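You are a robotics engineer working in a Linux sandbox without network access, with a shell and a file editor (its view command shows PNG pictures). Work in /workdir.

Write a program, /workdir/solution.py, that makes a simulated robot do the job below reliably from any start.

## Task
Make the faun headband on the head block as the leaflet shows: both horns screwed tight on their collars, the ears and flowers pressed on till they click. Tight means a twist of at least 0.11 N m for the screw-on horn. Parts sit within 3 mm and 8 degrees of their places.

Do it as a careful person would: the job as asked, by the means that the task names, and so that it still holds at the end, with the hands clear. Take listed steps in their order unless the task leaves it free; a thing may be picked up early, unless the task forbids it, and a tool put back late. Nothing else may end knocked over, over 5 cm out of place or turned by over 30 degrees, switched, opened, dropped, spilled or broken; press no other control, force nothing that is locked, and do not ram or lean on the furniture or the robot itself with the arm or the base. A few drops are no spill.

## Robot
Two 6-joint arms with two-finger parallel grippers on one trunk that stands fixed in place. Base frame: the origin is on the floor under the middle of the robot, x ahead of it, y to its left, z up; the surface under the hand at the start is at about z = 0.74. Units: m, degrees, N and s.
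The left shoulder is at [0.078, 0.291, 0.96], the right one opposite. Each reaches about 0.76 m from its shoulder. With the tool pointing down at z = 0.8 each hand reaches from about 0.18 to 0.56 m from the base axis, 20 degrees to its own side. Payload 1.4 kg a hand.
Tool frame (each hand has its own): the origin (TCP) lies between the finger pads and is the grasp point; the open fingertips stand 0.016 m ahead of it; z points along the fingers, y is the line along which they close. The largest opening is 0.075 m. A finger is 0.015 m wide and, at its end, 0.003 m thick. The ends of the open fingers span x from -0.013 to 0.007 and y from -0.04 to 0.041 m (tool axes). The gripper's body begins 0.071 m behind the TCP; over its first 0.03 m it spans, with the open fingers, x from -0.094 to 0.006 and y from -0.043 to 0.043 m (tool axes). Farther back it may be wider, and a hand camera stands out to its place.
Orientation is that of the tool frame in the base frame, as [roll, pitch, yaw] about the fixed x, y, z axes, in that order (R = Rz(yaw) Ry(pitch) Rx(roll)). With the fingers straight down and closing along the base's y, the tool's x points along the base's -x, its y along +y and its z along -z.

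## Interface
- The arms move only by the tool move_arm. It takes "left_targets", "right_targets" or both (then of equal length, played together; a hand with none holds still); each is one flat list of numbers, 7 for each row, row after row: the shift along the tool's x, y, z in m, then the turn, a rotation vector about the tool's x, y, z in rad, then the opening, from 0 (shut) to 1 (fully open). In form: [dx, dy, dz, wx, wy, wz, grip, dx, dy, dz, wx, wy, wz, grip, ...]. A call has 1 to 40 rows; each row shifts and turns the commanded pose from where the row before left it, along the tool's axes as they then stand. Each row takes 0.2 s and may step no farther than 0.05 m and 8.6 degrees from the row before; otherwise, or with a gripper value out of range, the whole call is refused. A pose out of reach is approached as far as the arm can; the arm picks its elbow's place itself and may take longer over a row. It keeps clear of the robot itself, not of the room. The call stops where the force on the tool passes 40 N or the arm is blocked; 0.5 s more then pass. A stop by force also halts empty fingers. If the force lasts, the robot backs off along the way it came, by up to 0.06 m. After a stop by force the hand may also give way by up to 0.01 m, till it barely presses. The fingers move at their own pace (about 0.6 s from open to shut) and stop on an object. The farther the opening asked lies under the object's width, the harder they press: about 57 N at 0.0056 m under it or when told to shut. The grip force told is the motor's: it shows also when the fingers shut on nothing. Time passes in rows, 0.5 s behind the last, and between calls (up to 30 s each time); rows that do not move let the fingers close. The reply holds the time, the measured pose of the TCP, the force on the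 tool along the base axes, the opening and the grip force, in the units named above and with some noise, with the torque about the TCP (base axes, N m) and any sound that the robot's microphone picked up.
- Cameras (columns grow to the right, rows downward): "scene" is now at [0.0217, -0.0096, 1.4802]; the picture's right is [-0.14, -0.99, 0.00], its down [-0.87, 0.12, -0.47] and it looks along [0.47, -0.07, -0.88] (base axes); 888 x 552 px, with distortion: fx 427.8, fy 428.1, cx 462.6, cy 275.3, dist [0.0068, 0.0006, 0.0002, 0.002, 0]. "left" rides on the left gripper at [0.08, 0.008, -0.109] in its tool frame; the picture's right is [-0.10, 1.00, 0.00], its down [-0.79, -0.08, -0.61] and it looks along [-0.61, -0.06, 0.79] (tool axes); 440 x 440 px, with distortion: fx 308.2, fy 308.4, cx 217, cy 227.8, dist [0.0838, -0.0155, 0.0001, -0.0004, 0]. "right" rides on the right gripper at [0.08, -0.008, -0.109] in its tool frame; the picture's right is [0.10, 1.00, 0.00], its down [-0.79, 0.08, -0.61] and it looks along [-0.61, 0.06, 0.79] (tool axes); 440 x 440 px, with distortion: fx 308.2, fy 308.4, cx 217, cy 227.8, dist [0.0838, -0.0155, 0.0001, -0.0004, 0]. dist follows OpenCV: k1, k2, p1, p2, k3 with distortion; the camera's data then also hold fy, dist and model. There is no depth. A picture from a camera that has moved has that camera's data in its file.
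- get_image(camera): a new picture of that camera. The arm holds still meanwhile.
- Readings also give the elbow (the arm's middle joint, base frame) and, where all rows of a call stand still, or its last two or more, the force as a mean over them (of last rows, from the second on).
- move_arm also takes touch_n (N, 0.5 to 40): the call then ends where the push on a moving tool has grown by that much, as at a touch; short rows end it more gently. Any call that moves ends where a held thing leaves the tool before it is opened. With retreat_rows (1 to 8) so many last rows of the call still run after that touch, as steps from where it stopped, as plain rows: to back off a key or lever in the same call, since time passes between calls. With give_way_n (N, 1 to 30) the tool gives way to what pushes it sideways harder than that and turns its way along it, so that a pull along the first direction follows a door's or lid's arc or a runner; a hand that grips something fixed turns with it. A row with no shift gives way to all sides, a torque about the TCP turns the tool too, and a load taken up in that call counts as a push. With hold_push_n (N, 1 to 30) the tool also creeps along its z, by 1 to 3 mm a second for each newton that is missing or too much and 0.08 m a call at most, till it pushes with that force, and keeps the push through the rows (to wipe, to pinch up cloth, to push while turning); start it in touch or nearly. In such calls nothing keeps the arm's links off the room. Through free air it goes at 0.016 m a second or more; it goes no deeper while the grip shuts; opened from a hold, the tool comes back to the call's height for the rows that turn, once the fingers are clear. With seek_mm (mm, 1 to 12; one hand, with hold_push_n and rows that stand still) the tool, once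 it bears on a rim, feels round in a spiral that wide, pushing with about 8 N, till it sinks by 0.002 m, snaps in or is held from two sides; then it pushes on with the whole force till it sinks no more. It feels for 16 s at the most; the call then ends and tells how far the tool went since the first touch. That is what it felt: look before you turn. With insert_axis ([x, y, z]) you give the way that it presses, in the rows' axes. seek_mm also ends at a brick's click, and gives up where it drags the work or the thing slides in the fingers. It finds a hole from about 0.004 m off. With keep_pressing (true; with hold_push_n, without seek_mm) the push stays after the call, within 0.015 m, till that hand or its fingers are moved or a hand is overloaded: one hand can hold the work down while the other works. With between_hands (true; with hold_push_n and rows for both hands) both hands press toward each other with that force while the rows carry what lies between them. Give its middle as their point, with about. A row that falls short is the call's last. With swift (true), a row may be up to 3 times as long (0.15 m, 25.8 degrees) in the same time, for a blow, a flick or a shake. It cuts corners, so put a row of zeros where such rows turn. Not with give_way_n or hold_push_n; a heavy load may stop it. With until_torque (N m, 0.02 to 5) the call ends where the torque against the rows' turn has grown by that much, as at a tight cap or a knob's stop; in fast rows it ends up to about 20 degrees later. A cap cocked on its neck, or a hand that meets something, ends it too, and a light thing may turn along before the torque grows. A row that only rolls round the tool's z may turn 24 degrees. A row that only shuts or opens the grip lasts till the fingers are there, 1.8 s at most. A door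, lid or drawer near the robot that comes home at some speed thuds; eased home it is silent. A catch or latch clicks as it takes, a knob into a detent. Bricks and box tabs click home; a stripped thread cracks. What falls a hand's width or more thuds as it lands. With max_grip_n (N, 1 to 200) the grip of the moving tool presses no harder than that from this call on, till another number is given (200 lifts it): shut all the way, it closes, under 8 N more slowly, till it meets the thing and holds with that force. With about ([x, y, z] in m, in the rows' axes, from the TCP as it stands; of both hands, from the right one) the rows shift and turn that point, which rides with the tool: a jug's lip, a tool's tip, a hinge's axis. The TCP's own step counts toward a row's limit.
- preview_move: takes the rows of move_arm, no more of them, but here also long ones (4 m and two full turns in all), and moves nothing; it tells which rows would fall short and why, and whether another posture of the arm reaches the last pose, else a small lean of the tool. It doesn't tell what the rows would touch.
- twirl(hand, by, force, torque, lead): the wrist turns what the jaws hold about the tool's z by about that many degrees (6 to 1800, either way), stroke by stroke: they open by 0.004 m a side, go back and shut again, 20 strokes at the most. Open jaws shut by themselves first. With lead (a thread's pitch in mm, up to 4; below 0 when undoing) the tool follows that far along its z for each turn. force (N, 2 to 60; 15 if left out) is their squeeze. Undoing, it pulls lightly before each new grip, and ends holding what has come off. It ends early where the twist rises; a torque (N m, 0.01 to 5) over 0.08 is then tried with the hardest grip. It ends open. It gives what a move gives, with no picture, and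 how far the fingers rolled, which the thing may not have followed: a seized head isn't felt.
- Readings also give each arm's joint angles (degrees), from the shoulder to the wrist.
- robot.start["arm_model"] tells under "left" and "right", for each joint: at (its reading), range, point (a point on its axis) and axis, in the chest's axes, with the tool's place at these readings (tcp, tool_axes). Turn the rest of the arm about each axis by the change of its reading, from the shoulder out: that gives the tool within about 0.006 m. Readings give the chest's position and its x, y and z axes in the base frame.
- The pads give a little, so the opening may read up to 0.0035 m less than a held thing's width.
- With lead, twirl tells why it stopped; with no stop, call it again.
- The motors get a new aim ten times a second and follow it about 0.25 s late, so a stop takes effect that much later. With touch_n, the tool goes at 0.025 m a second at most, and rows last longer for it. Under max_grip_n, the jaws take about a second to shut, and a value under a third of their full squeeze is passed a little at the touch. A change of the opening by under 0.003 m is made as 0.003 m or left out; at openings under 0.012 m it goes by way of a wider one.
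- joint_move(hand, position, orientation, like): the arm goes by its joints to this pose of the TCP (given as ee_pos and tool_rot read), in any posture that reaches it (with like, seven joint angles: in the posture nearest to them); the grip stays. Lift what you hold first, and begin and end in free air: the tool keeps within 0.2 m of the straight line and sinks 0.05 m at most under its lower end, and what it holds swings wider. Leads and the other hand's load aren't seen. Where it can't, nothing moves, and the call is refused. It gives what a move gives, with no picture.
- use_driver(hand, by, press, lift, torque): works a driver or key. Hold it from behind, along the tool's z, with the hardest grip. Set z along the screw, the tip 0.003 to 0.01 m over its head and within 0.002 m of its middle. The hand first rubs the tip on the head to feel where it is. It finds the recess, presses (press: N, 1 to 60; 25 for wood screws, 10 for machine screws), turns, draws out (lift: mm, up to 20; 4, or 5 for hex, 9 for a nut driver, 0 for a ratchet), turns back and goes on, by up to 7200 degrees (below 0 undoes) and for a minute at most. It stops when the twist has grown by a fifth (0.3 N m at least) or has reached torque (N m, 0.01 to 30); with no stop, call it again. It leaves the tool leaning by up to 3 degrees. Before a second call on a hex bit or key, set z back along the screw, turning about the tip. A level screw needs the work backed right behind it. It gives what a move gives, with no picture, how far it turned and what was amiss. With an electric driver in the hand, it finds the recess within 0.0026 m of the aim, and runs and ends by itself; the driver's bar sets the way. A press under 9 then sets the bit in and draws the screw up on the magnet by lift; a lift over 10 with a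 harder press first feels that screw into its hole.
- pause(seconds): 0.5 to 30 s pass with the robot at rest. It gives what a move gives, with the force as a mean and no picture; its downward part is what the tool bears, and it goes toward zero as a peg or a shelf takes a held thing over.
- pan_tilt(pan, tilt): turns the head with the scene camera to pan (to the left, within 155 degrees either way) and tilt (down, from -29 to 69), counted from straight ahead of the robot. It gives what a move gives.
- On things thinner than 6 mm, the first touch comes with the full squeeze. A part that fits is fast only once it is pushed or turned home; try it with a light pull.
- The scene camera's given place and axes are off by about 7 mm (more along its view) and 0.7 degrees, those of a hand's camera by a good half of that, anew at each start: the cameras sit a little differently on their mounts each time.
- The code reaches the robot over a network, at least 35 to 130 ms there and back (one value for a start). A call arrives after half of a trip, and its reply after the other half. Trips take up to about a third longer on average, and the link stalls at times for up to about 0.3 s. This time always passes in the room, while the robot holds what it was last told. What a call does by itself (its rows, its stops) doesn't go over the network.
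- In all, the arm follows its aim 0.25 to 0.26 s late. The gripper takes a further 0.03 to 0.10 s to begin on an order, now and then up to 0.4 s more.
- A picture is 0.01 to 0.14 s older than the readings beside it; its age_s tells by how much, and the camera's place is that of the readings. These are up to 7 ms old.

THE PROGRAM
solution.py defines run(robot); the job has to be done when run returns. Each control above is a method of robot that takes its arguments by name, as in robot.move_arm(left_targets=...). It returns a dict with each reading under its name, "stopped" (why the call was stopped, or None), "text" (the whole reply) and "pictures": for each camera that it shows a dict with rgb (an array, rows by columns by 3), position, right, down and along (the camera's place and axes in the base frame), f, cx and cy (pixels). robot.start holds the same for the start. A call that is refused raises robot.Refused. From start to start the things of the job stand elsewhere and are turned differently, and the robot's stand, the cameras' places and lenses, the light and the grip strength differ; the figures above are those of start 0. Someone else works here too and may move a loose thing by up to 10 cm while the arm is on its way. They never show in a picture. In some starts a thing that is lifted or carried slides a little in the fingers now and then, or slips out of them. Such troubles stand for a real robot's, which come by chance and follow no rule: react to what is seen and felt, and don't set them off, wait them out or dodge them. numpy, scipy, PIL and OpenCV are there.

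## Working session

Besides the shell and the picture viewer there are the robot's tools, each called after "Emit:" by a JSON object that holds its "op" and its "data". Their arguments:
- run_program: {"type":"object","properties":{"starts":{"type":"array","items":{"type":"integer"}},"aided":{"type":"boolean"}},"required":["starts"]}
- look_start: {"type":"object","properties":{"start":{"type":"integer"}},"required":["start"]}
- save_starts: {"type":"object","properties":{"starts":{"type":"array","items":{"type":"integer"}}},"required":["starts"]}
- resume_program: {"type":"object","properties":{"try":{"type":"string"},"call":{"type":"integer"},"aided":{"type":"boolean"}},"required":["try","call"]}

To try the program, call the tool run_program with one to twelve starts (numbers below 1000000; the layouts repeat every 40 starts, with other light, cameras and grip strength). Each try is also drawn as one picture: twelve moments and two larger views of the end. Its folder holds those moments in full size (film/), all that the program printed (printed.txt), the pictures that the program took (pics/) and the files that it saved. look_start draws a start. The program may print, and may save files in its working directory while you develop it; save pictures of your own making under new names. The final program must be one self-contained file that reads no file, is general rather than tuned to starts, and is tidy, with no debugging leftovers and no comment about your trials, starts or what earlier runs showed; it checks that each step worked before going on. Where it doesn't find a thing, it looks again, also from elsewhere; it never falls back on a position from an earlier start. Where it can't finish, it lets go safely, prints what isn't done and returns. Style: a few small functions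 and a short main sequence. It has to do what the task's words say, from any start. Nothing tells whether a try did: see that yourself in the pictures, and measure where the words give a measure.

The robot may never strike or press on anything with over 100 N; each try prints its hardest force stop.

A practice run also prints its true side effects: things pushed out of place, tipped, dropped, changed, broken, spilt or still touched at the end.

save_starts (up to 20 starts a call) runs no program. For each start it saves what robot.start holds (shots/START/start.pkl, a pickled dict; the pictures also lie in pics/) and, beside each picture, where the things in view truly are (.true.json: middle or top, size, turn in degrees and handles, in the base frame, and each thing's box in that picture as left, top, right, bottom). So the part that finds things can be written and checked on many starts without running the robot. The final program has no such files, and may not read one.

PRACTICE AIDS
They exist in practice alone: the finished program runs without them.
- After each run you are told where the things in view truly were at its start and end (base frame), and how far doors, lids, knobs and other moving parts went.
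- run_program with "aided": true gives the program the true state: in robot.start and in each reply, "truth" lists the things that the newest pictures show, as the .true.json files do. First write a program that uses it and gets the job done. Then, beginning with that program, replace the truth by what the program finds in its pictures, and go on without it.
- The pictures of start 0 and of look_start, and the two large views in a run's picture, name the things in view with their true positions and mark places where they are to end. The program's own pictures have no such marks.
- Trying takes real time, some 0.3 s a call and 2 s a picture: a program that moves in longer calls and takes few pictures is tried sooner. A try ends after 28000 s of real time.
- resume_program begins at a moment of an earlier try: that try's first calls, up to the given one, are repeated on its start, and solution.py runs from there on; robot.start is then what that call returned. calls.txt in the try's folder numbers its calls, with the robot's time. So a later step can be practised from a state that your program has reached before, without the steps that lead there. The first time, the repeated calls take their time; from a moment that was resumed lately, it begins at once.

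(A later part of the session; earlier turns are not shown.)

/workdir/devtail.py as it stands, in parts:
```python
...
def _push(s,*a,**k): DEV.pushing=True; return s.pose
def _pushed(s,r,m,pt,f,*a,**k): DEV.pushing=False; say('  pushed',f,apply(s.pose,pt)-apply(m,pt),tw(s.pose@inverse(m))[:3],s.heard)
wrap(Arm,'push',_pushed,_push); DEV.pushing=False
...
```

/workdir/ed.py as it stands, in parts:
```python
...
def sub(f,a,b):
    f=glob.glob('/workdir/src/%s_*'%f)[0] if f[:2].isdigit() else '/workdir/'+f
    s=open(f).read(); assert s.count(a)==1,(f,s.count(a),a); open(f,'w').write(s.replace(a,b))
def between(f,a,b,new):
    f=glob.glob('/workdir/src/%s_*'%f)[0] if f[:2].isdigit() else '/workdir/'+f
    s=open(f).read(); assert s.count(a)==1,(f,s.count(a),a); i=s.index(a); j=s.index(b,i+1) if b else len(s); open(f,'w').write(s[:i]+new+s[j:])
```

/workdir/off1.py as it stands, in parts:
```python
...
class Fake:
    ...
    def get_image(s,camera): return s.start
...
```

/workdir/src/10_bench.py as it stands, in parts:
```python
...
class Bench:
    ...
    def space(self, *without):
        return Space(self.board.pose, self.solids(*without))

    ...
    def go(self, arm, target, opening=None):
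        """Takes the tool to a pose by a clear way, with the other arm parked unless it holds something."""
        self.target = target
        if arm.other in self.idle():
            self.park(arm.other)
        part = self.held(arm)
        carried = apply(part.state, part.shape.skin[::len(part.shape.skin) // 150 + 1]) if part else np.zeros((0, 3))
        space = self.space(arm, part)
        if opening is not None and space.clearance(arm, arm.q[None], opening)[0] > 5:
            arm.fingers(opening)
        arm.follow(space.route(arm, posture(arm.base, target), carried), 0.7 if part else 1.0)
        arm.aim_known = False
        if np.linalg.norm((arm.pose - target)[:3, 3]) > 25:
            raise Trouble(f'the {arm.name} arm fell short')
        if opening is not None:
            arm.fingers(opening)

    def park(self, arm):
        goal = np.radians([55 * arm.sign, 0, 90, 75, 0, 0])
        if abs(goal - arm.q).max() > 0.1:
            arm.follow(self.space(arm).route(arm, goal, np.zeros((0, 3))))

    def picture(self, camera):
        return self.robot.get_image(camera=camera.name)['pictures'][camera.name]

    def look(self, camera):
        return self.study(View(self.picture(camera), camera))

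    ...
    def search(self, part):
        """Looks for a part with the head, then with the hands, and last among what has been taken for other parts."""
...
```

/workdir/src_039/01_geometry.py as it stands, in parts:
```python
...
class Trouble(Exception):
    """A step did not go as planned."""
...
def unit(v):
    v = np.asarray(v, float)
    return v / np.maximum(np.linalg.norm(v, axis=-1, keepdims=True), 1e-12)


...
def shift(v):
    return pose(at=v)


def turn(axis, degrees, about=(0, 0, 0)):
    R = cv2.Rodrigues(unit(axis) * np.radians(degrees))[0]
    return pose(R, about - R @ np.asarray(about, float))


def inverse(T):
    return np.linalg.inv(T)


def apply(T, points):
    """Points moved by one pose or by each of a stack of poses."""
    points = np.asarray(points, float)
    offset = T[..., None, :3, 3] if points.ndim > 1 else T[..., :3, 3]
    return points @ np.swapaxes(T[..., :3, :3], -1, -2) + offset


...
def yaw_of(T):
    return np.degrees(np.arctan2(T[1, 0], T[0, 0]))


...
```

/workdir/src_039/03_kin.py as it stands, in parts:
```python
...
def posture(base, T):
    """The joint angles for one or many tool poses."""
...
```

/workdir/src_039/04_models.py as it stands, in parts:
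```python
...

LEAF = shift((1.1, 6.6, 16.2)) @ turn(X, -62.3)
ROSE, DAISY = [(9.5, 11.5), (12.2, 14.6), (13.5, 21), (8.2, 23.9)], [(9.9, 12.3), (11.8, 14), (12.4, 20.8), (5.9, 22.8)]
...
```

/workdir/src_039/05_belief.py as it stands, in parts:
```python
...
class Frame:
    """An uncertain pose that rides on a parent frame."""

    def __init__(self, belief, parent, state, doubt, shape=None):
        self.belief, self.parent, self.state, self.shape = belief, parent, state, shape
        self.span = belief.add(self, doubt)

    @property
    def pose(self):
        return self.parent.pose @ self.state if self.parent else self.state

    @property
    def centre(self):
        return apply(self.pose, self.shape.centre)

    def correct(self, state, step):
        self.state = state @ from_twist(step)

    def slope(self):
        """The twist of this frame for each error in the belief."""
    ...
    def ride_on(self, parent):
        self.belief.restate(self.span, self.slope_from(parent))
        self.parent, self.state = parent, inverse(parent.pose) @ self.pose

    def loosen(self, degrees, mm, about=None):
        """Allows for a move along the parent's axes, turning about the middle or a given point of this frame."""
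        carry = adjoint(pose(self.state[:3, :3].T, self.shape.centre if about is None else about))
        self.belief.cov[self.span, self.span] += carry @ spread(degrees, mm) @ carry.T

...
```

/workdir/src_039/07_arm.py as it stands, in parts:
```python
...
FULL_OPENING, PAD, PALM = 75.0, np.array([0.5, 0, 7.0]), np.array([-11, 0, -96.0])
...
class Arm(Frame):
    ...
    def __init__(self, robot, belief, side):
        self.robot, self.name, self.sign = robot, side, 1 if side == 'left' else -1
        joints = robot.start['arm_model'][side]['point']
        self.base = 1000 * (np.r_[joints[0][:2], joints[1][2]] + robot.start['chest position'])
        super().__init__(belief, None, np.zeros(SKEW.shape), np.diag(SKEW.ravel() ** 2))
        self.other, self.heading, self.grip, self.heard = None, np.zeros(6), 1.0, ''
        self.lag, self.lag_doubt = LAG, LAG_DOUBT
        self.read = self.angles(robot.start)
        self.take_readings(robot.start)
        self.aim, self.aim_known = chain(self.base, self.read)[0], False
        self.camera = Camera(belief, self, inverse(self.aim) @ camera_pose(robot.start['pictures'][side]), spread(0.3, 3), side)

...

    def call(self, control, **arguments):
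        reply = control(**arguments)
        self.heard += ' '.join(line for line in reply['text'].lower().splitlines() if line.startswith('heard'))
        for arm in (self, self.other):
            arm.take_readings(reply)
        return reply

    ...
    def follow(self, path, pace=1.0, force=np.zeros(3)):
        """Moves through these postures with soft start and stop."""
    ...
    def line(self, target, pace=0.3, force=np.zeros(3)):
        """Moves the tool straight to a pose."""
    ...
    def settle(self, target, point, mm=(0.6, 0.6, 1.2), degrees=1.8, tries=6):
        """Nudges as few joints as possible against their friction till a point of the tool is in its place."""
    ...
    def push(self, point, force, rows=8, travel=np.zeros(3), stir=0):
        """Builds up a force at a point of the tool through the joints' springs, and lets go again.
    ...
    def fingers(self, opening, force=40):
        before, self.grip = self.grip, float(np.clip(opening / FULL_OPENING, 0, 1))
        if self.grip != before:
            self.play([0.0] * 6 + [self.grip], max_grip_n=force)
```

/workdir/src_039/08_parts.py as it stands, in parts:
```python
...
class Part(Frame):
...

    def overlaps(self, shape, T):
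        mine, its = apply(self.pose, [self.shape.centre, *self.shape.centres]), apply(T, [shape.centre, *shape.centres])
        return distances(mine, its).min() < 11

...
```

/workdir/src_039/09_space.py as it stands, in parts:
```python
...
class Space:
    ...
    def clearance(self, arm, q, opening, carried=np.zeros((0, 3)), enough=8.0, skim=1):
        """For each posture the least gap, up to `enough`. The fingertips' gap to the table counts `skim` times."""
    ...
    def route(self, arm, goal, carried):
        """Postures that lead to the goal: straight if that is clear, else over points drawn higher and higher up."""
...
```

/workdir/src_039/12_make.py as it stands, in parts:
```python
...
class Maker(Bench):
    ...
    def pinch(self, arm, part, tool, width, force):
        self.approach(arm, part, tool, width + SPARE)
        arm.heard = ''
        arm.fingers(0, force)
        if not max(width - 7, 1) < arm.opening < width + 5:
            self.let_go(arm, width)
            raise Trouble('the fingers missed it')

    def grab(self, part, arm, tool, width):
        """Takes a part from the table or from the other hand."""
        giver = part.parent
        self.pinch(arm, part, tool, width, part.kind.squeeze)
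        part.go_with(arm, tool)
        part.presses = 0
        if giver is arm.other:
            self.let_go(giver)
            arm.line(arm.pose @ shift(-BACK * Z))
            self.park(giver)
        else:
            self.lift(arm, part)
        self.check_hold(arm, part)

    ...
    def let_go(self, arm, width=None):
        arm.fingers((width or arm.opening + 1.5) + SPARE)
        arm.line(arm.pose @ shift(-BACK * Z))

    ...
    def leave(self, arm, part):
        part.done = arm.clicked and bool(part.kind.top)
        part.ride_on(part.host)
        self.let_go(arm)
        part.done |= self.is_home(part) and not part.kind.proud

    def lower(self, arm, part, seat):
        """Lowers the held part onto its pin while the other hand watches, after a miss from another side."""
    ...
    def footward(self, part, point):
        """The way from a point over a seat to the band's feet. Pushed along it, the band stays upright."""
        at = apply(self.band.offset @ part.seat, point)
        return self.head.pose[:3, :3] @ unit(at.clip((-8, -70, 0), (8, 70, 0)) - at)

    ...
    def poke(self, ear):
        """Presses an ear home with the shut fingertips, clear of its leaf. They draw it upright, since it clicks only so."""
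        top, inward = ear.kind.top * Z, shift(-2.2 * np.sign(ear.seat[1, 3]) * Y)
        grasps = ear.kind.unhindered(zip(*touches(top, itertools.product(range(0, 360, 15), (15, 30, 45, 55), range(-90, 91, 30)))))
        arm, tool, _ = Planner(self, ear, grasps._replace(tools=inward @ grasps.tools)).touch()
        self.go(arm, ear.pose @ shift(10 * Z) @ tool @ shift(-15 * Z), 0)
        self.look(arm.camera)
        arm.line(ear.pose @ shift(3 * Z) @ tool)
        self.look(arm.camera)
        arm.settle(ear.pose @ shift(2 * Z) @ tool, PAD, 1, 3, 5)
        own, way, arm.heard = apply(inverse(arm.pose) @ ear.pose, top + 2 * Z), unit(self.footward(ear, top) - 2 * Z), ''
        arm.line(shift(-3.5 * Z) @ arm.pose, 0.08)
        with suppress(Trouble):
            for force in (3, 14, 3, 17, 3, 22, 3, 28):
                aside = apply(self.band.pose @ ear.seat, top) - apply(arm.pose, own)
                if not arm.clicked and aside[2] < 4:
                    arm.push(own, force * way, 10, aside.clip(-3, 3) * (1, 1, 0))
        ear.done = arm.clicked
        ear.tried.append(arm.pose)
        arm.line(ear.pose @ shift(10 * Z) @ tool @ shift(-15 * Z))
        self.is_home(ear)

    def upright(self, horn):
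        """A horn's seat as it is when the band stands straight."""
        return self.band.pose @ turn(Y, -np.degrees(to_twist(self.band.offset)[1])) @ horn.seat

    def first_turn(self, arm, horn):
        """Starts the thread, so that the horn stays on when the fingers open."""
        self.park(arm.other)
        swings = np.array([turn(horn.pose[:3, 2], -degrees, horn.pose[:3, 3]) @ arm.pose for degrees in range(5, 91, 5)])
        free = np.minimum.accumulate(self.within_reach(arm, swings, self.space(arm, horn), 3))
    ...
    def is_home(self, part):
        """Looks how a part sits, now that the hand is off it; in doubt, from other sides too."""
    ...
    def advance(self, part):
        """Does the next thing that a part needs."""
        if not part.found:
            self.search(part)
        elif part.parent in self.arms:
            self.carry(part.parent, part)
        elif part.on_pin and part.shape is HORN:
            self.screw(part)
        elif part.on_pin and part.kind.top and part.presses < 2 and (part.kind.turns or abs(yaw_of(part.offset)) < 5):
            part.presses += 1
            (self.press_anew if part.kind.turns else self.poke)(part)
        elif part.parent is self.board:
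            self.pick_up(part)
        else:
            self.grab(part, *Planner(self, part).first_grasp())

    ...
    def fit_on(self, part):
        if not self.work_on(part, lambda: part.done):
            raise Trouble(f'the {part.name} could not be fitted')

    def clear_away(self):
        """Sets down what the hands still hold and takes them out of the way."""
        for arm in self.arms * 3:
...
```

View /tmp/a.png

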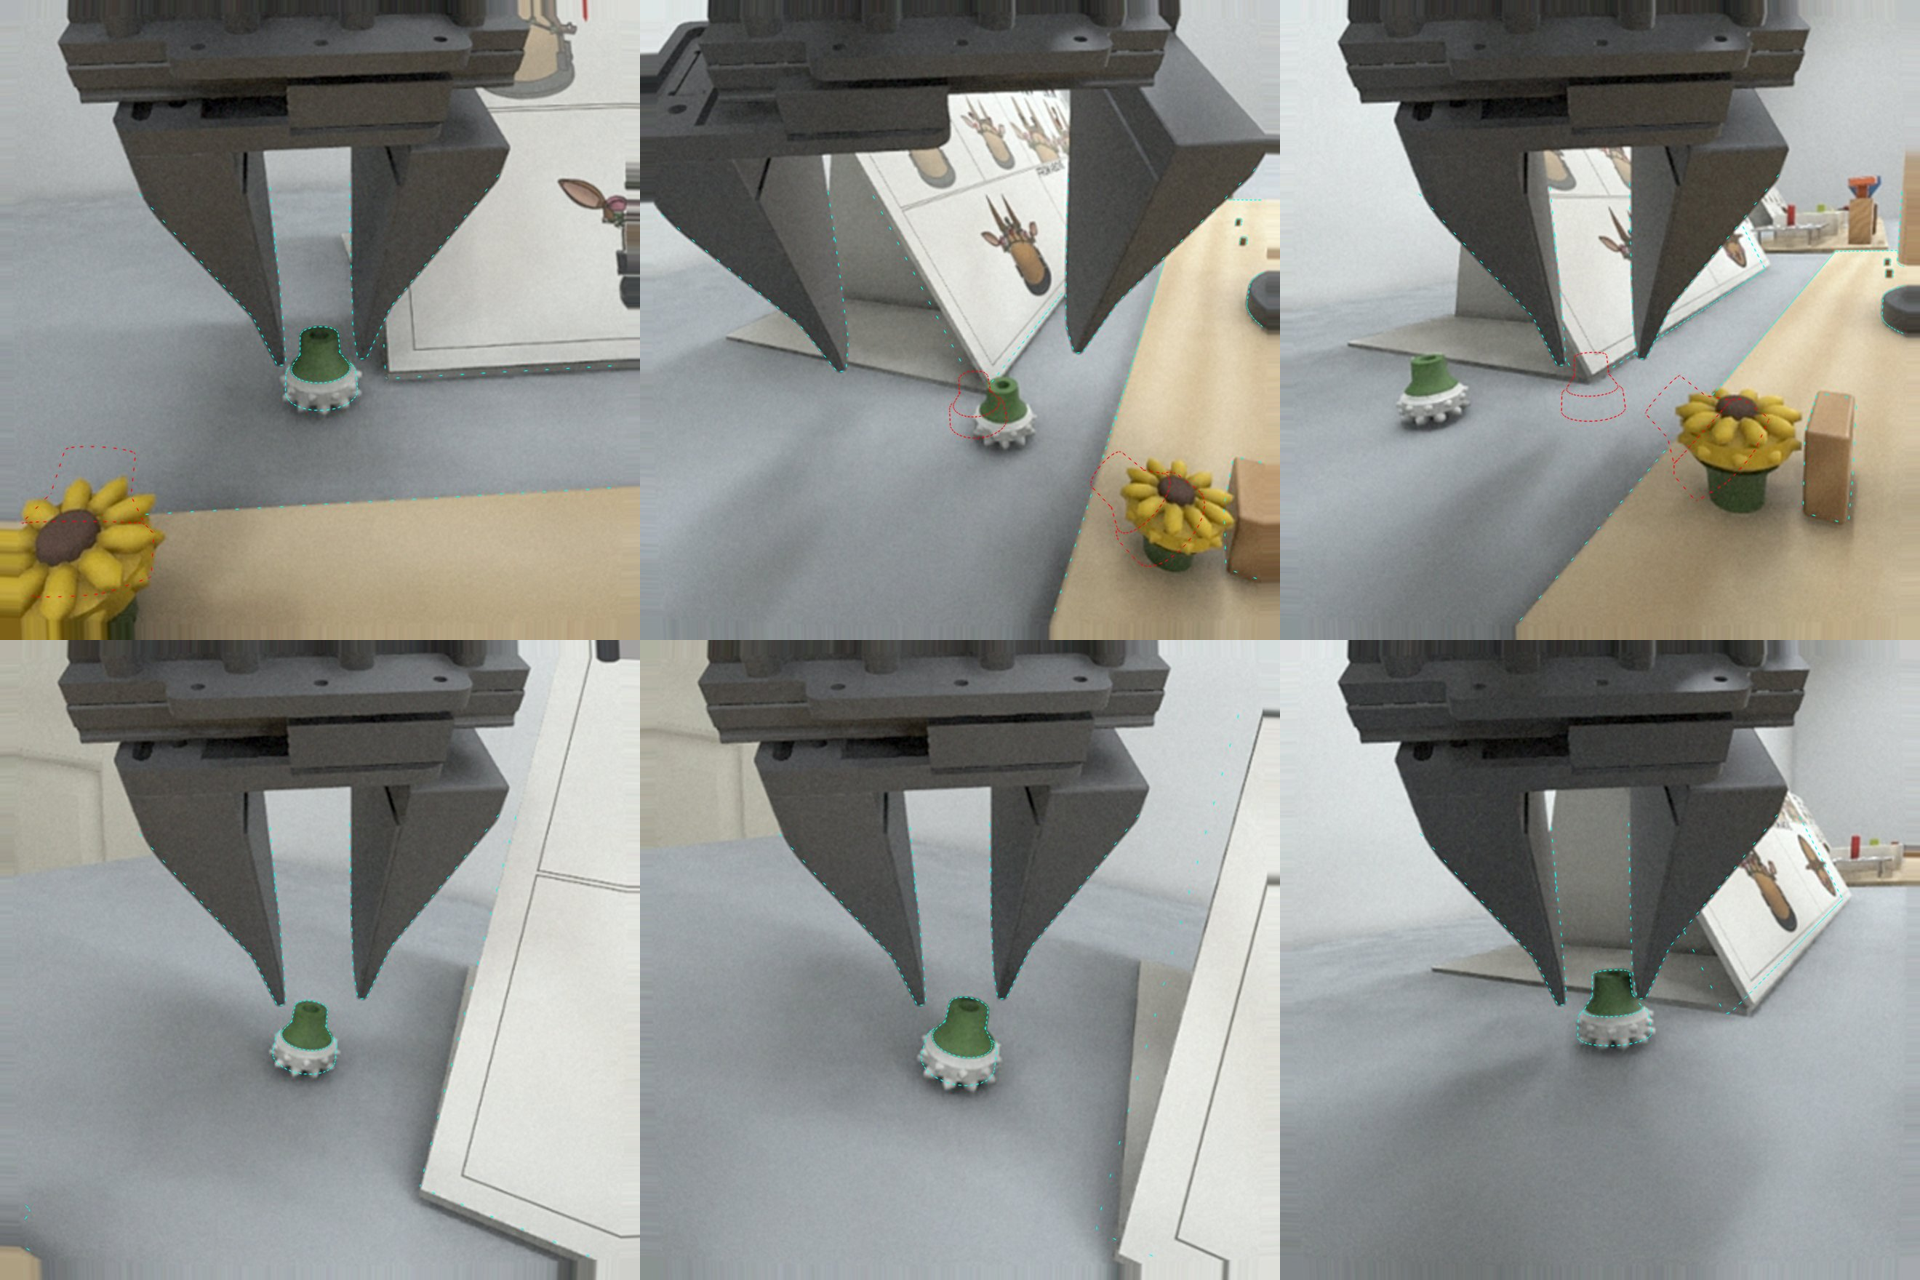

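```bash
cd /workdir; python - <<'E'
exec(open('ed.py').read())
# clicks
sub('07',"self.other, self.heading, self.grip, self.heard = None, np.zeros(6), 1.0, ''","self.other, self.heading, self.grip, self.clicked = None, np.zeros(6), 1.0, False")
sub('07',"""    @property
    def clicked(self):
        return 'snap' in self.heard or 'click' in self.heard

""","")
sub('07',"""    def call(self, control, **arguments):
        reply = control(**arguments)
        self.heard += ' '.join(line for line in reply['text'].lower().splitlines() if line.startswith('heard'))
""","""    def listen(self, reply):
        \"\"\"Notes for both arms if the part that is being fitted has clicked.\"\"\"
        if re.search('^heard.*(snap|click)', reply['text'].lower(), re.MULTILINE):
            self.clicked = self.other.clicked = True
        return reply

    def call(self, control, **arguments):
        reply = self.listen(control(**arguments))
""")
sub('10',"return self.robot.get_image(camera=camera.name)['pictures'][camera.name]","return self.arms[0].listen(self.robot.get_image(camera=camera.name))['pictures'][camera.name]")
sub('12',"        arm.heard = ''\n        arm.fingers(0, force)","        arm.fingers(0, force)")
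sub('12',"""        part.presses = 0
        if giver is arm.other:""","""        part.presses = 0
        if arm.clicked and giver is part.host:
            return self.leave(arm, part)
        if giver is arm.other:""")
sub('12','"""Takes a part from the table or from the other hand."""','"""Takes a part from the table, from the other hand, or off its pin unless it has clicked after all."""')
sub('12',"""        part.done = arm.clicked and bool(part.kind.top)
        part.ride_on(part.host)
        self.let_go(arm)
""","""        part.ride_on(part.host)
        self.let_go(arm)
        part.done = arm.clicked and bool(part.kind.top)
""")
sub('12',"""            raise Trouble(f'the {part.name} could not be fitted')
""","""            raise Trouble(f'the {part.name} could not be fitted')
        for arm in self.arms:
            arm.clicked = False
""")
# ear
between('12',"        self.go(arm, ear.pose @ shift(10 * Z) @ tool @ shift(-15 * Z), 0)","    def upright(","""        self.go(arm, ear.pose @ shift(10 * Z) @ tool @ shift(-15 * Z), 0)
        self.watch(arm, ear)
        arm.line(ear.pose @ shift(3 * Z) @ tool)
        self.watch(arm, ear)
        arm.settle(ear.pose @ shift(2 * Z) @ tool, PAD, 1, 3, 5)
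        own, way = apply(inverse(arm.pose) @ ear.pose, top + 2 * Z), unit(self.footward(ear, top) - 2 * Z)
        away = shift(8 * Z) @ arm.pose @ shift(-15 * Z)
        arm.line(shift(-3.5 * Z) @ arm.pose, 0.08)
        with suppress(Trouble):
            for force in (3, 14, 3, 17, 3, 22, 3, 28):
                aside = apply(self.band.pose @ ear.seat, top) - apply(arm.pose, own)
                if ear.is_square and not arm.clicked and aside[2] < 4:
                    arm.push(own, force * way, 10, aside.clip(-3, 3) * (1, 1, 0))
                    self.watch(arm, ear)
        ear.tried.append(arm.pose)
        arm.line(away)
        ear.done = arm.clicked
        self.is_home(ear)

    def watch(self, arm, ear):
        \"\"\"Looks whether an ear has swung round its peg.\"\"\"
        ear.loosen((2, 1, 3), 0.2, 5 * Z)
        self.look(arm.camera)

""")
sub('12',"(part.kind.turns or abs(yaw_of(part.offset)) < 5)","part.is_square")
sub('08',"    def overlaps(self, shape, T):","""    @property
    def is_square(self):
        return self.kind.turns or abs(yaw_of(self.offset)) < 3

    def overlaps(self, shape, T):""")
sub('04',"LEAF = shift((1.1, 6.6, 16.2)) @ turn(X, -62.3)","LEAF = shift((1, 6.6, 16.2)) @ turn(Z, 0.9) @ turn(X, -62.3)")
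# fingers
between('10',"        space = self.space(arm, part)\n","    def park(",'''        space, goal = self.space(arm, part), posture(arm.base, target)
        if opening is not None:
            self.ready_fingers(arm, opening, space, goal)
        arm.follow(space.route(arm, goal, carried), 0.7 if part else 1.0)
        arm.aim_known = False
        if np.linalg.norm((arm.pose - target)[:3, 3]) > 25:
            raise Trouble(f'the {arm.name} arm fell short')

    def ready_fingers(self, arm, opening, space, goal):
        """Sets the empty fingers as soon as there is room for that on the way to a posture."""
        def room(path):
            return np.min([space.clearance(arm, path, width, enough=15) for width in np.linspace(opening, arm.opening, 4, False)], axis=0)
        if abs(opening - arm.opening) > 3 and room(arm.q[None])[0] < 5:
            path = space.route(arm, goal, np.zeros((0, 3)))
            arm.follow(path[:room(path).argmax() + 1])
        arm.fingers(opening)

''')
E
head -24 src/01_geometry.py; grep -n heard src/*.py devtail.py; sed -i 's/,s.heard)$/,"heard: snap"*s.clicked)/' devtail.py; sed -n '/CHECKPOINT left daisy/,/CHECKPOINT right daisy/p' runs/039_start61/log.txt | grep -v "   force\|settle" | cut -c1-250 | sed 's/Lcollar:[0-9.]*//; s/Rcollar:[0-9.]*//; s/[LR]horn:[0-9.]*//g; s/[LR]ear:[0-9.]*//g; s/[LR]pink rose:[0-9.]*//g; s/Ldaisy:[0-9.]*//; s/fix.*headband/band/; s/  */ /g; s/^\[[0-9.]* //' | head -80 | cut -c1-140
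```

```text
"""Makes the faun headband on the head block. Lengths are in millimetres, forces in newtons.

Outlines of solid models are fitted to the pictures. One Kalman filter holds the poses of all things together
with the errors of arms and cameras, so each picture also calibrates the robot.
"""
import copy
import itertools
from collections import namedtuple
from contextlib import suppress
from functools import cached_property, lru_cache

import cv2
import numpy as np
from scipy.linalg import block_diag
from scipy.ndimage import gaussian_filter1d
from scipy.spatial import ConvexHull, cKDTree
from scipy.spatial.transform import Rotation

X, Y, Z = np.eye(3)


class Trouble(Exception):
    """A step did not go as planned."""

src/07_arm.py:108:        if re.search('^heard.*(snap|click)', reply['text'].lower(), re.MULTILINE):
devtail.py:106:def _pushed(s,r,m,pt,f,*a,**k): DEV.pushing=False; say('  pushed',f,apply(s.pose,pt)-apply(m,pt),tw(s.pose@inverse(m))[:3],s.heard)
c1005] CHECKPOINT left daisy cpu 453 min 70
c1009] pic275 left fix [-0.4 -0.1 -0.2 -1.1 1.8 1. ] head:0.89 board:0.96 Rdaisy:0.80 red rose:0.63
c1011] pic276 left band:0.76 Rdaisy:0.73 red rose:0.79
c1011] adopt [('right daisy', 353.0, 175.0, 761.0, 5)] missing [] top 0.66
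c1011] PLAN right daisy right w27.0 [ 0.35 0.61 -0.71] seat -75
c1016] pic277 right fix [ 0.1 0.3 0.1 2.7 -0.6 0.9] board:0.78 Rdaisy:0.81 red rose:0.93
c1020] pic278 right fix [-0. 0.1 0. 1.1 -0.2 0.7] board:0.81 Rdaisy:0.82 red rose:0.84
c1026] fingers right (0, 30) -> 26.1 27.1
c1028] pic279 right fix [ 0. -0. -0. 0.2 -0.1 0.2] board:0.89 Rdaisy:0.79 red rose:0.89
c1028] GRABBED right daisy right [-3.5 2.8 0.1 -0.9 -0.8 1.2]
c1028] PLAN right daisy right w27.0 [ 0.39 0.65 -0.65] seat -75
c1030] pic280 right band:0.84 Rdaisy:0.56
c1032] pic281 left band:0.81 Rdaisy:0.57
c1035] pic282 left band:0.85 Rdaisy:0.59
c1036] pic283 right band:0.82 Rdaisy:0.69
c1036] off [ -2.2 0.6 -74.6 -1. -1.2 12.8]
c1043] pic284 left band:0.83 Rdaisy:0.63
c1044] pic285 right band:0.81 Rdaisy:0.69
c1044] off [ -2.4 -0.1 -74.6 -0.4 0.4 10.8]
c1051] pic286 left band:0.86 Rdaisy:0.48
c1052] pic287 right band:0.85 Rdaisy:0.67
c1052] off [ -2.4 -0.3 -74.6 -0.8 0.9 8.9]
c1061] pushed [ 0.87 -0.01 -2.87] [ 0.74 -0.6 -0.95] [-0.3 -0.6 0.1] 
c1062] pic288 left band:0.81 Rdaisy:0.48
c1063] pic289 right band:0.84 Rdaisy:0.68
c1063] off [ -3.5 -0. -73.9 0.6 -0.3 9.2]
c1066] pic290 right band:0.87 Rdaisy:0.61
c1068] pic291 left band:0.82 Rdaisy:0.34
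c1070] pic292 left band:0.80 Rdaisy:0.21
c1071] pic293 right band:0.84 Rdaisy:0.65
c1071] off [ -0.2 -0.4 -73.7 -0.1 0.5 12.5]
c1074] pic294 left band:0.82 Rdaisy:0.37
c1075] pic295 right band:0.81 Rdaisy:0.71
c1075] off [ -0.3 -1.1 -75.4 -1.2 0.2 10.7]
c1078] pushed [ 0.86 -0.01 -2.87] [ 2.17 0.24 -1.46] [-0. -0.8 0.1] 
c1079] pic296 left band:0.82 Rdaisy:0.37
c1080] pic297 right band:0.82 Rdaisy:0.73
c1080] off [ -1.5 -1.3 -75.5 0.6 1. 9.4]
c1083] pic298 right band:0.88 Rdaisy:0.70
c1085] pic299 left band:0.81 Rdaisy:0.25
c1086] pic300 right band:0.84 Rdaisy:0.70
c1086] off [ -0.4 -0. -74.4 0.9 -0.2 11.2]
c1089] pushed [ 0.86 -0.01 -2.87] [ 0.67 -2.03 -9.27] [-0.3 0.5 -0.2] 
c1090] pic301 left band:0.81 
c1091] pic302 right band:0.85 Rdaisy:0.71
c1091] off [ 0. 0.1 -75.4 2.2 -2.4 1.8]
c1093] pushed [ 0.86 -0.01 -2.87] [ 0.3 0.17 -0.12] [-0.1 -0.3 -0.2] 
c1095] pushed [ 4. -0.05 -13.42] [ 0.36 -0.4 -0.06] [ 0. 0. -0.1] 
c1097] pushed [ 5.43 -0.07 -18.21] [ 1.5 -1.07 -2.18] [-0.2 -0.1 -0.2] 
c1097] PRESS right daisy None [ -0.4 0.3 -75.8 4.4 -3.8 -0.5] band [ 0.1 -0.1 0. 0.2 0.5 0.5] head [-1.4 -0.1 -0.6]
c1098] pic303 left band:0.84 
c1099] pic304 right band:0.80 Rdaisy:0.60
c1099] off [ 0.5 -0.6 -76.2 5.7 -3.5 0.7]
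c1102] pic305 right band:0.83 Rdaisy:0.62
c1104] pic306 left fix [-0.2 0.4 -0.1 0.7 0.3 1. ] head:0.62 board:0.82
c1106] pic307 left fix [-0. 0. -0. 0. 0. -0.1] head:0.61 board:0.77
c1107] pic308 right band:0.82 Rdaisy:0.62
c1107] off [ -0. -0.2 -74.9 0.8 0.3 12.8]
c1109] pic309 left fix [-0. 0. -0. -0. -0. -0.1] head:0.59 board:0.75
c1110] pic310 right band:0.81 Rdaisy:0.60
c1110] off [ 0.6 -0. -74.9 -0.2 0.1 8.9]
c1113] pic311 left fix [-0. 0. -0. 0. -0. -0.1] head:0.63 board:0.78
c1114] pic312 right band:0.81 Rdaisy:0.73
c1114] off [ 0.6 -0.2 -75.1 -0. 0. 9.5]
c1117] pushed [ 0.9 -0.02 -2.86] [ 0.08 -0.22 -2.71] [-0.1 -0.3 0.1] 
c1118] pic313 left fix [-0. 0. -0. -0. -0. -0.1] head:0.59 board:0.79
c1119] pic314 right band:0.80 Rdaisy:0.70
c1119] off [ -0. -0.5 -75.7 -1.3 1. 6.6]
c1121] pushed [ 0.85 -0.01 -2.88] [0.49 0.53 0.98] [ 0.5 -0.1 0.2] 
c1121] PRESS right daisy None [ -0.2 -1. -75.4 -0.8 1.6 7.6] band [ 0.3 -0.1 0.1 0. 0.1 0. ] head [-1.4 0.1 -0.6]
c1122] pic315 left fix [-0. 0. -0. -0. -0. -0.1] head:0.63 board:0.75
c1123] pic316 right band:0.85 Rdaisy:0.68
c1123] off [ -0.2 -1.2 -75.5 -0.9 1.1 7.4]
c1126] pic317 right band:0.83 Rdaisy:0.74
c1128] pic318 left fix [-0. 0. -0. -0. -0. -0.1] head:0.63 board:0.77
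c1129] pic319 right band:0.83 Rdaisy:0.68
c1129] off [ -0.2 0.3 -74.5 -0.7 0.4 13.2]
c1132] pic320 left fix [-0. 0. -0. -0. -0. -0.1] head:0.61 board:0.80
c1133] pic321 right band:0.82 Rdaisy:0.74
c1133] off [ -0. -0. -75. -1.9 -0.2 9.4]
```

```bash
cd /workdir && head -20 src/01_geometry.py && wc -l src/*.py && diff -r src_039 src
```

```text
"""Makes the faun headband on the head block. Lengths are in millimetres, forces in newtons.

Outlines of solid models are fitted to the pictures. One Kalman filter holds the poses of all things together
with the errors of arms and cameras, so each picture also calibrates the robot.
"""
import copy
import itertools
from collections import namedtuple
from contextlib import suppress
from functools import cached_property, lru_cache

import cv2
import numpy as np
from scipy.linalg import block_diag
from scipy.ndimage import gaussian_filter1d
from scipy.spatial import ConvexHull, cKDTree
from scipy.spatial.transform import Rotation

X, Y, Z = np.eye(3)

    93 src/01_geometry.py
    83 src/02_shape.py
    62 src/03_kin.py
   123 src/04_models.py
    89 src/05_belief.py
   238 src/06_vision.py
    72 src/06x_find.py
   239 src/07_arm.py
   186 src/08_parts.py
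    85 src/09_space.py
   269 src/10_bench.py
   190 src/11_plan.py
   427 src/12_make.py
    14 src/13_run.py
  2170 total
diff -r src_039/04_models.py src/04_models.py
114c114
< LEAF = shift((1.1, 6.6, 16.2)) @ turn(X, -62.3)
---
> LEAF = shift((1, 6.6, 16.2)) @ turn(Z, 0.9) @ turn(X, -62.3)
diff -r src_039/07_arm.py src/07_arm.py
25c25
<         self.other, self.heading, self.grip, self.heard = None, np.zeros(6), 1.0, ''
---
>         self.other, self.heading, self.grip, self.clicked = None, np.zeros(6), 1.0, False
69,72d68
<     @property
<     def clicked(self):
<         return 'snap' in self.heard or 'click' in self.heard
< 
109a106,111
>     def listen(self, reply):
>         """Notes for both arms if the part that is being fitted has clicked."""
>         if re.search('^heard.*(snap|click)', reply['text'].lower(), re.MULTILINE):
>             self.clicked = self.other.clicked = True
>         return reply
> 
111,112c113
<         reply = control(**arguments)
<         self.heard += ' '.join(line for line in reply['text'].lower().splitlines() if line.startswith('heard'))
---
>         reply = self.listen(control(**arguments))
diff -r src_039/08_parts.py src/08_parts.py
148a149,152
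>     @property
>     def is_square(self):
>         return self.kind.turns or abs(yaw_of(self.offset)) < 3
> 
diff -r src_039/10_bench.py src/10_bench.py
46,49c46,49
<         space = self.space(arm, part)
<         if opening is not None and space.clearance(arm, arm.q[None], opening)[0] > 5:
<             arm.fingers(opening)
<         arm.follow(space.route(arm, posture(arm.base, target), carried), 0.7 if part else 1.0)
---
>         space, goal = self.space(arm, part), posture(arm.base, target)
>         if opening is not None:
>             self.ready_fingers(arm, opening, space, goal)
>         arm.follow(space.route(arm, goal, carried), 0.7 if part else 1.0)
53,54c53,61
<         if opening is not None:
<             arm.fingers(opening)
---
> 
>     def ready_fingers(self, arm, opening, space, goal):
>         """Sets the empty fingers as soon as there is room for that on the way to a posture."""
>         def room(path):
>             return np.min([space.clearance(arm, path, width, enough=15) for width in np.linspace(opening, arm.opening, 4, False)], axis=0)
>         if abs(opening - arm.opening) > 3 and room(arm.q[None])[0] < 5:
>             path = space.route(arm, goal, np.zeros((0, 3)))
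>             arm.follow(path[:room(path).argmax() + 1])
>         arm.fingers(opening)
62c69
<         return self.robot.get_image(camera=camera.name)['pictures'][camera.name]
---
>         return self.arms[0].listen(self.robot.get_image(camera=camera.name))['pictures'][camera.name]
diff -r src_039/12_make.py src/12_make.py
20d19
<         arm.heard = ''
27c26
<         """Takes a part from the table or from the other hand."""
---
>         """Takes a part from the table, from the other hand, or off its pin unless it has clicked after all."""
31a31,32
>         if arm.clicked and giver is part.host:
>             return self.leave(arm, part)
110d110
<         part.done = arm.clicked and bool(part.kind.top)
112a113
>         part.done = arm.clicked and bool(part.kind.top)
198c199
<         self.look(arm.camera)
---
>         self.watch(arm, ear)
200c201
<         self.look(arm.camera)
---
>         self.watch(arm, ear)
202c203,204
<         own, way, arm.heard = apply(inverse(arm.pose) @ ear.pose, top + 2 * Z), unit(self.footward(ear, top) - 2 * Z), ''
---
>         own, way = apply(inverse(arm.pose) @ ear.pose, top + 2 * Z), unit(self.footward(ear, top) - 2 * Z)
>         away = shift(8 * Z) @ arm.pose @ shift(-15 * Z)
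207c209
<                 if not arm.clicked and aside[2] < 4:
---
>                 if ear.is_square and not arm.clicked and aside[2] < 4:
209c211
<         ear.done = arm.clicked
---
>                     self.watch(arm, ear)
211c213,214
<         arm.line(ear.pose @ shift(10 * Z) @ tool @ shift(-15 * Z))
---
>         arm.line(away)
>         ear.done = arm.clicked
213a217,221
>     def watch(self, arm, ear):
>         """Looks whether an ear has swung round its peg."""
>         ear.loosen((2, 1, 3), 0.2, 5 * Z)
>         self.look(arm.camera)
> 
356c364
<         elif part.on_pin and part.kind.top and part.presses < 2 and (part.kind.turns or abs(yaw_of(part.offset)) < 5):
---
>         elif part.on_pin and part.kind.top and part.presses < 2 and part.is_square:
407a416,417
>         for arm in self.arms:
>             arm.clicked = False
```

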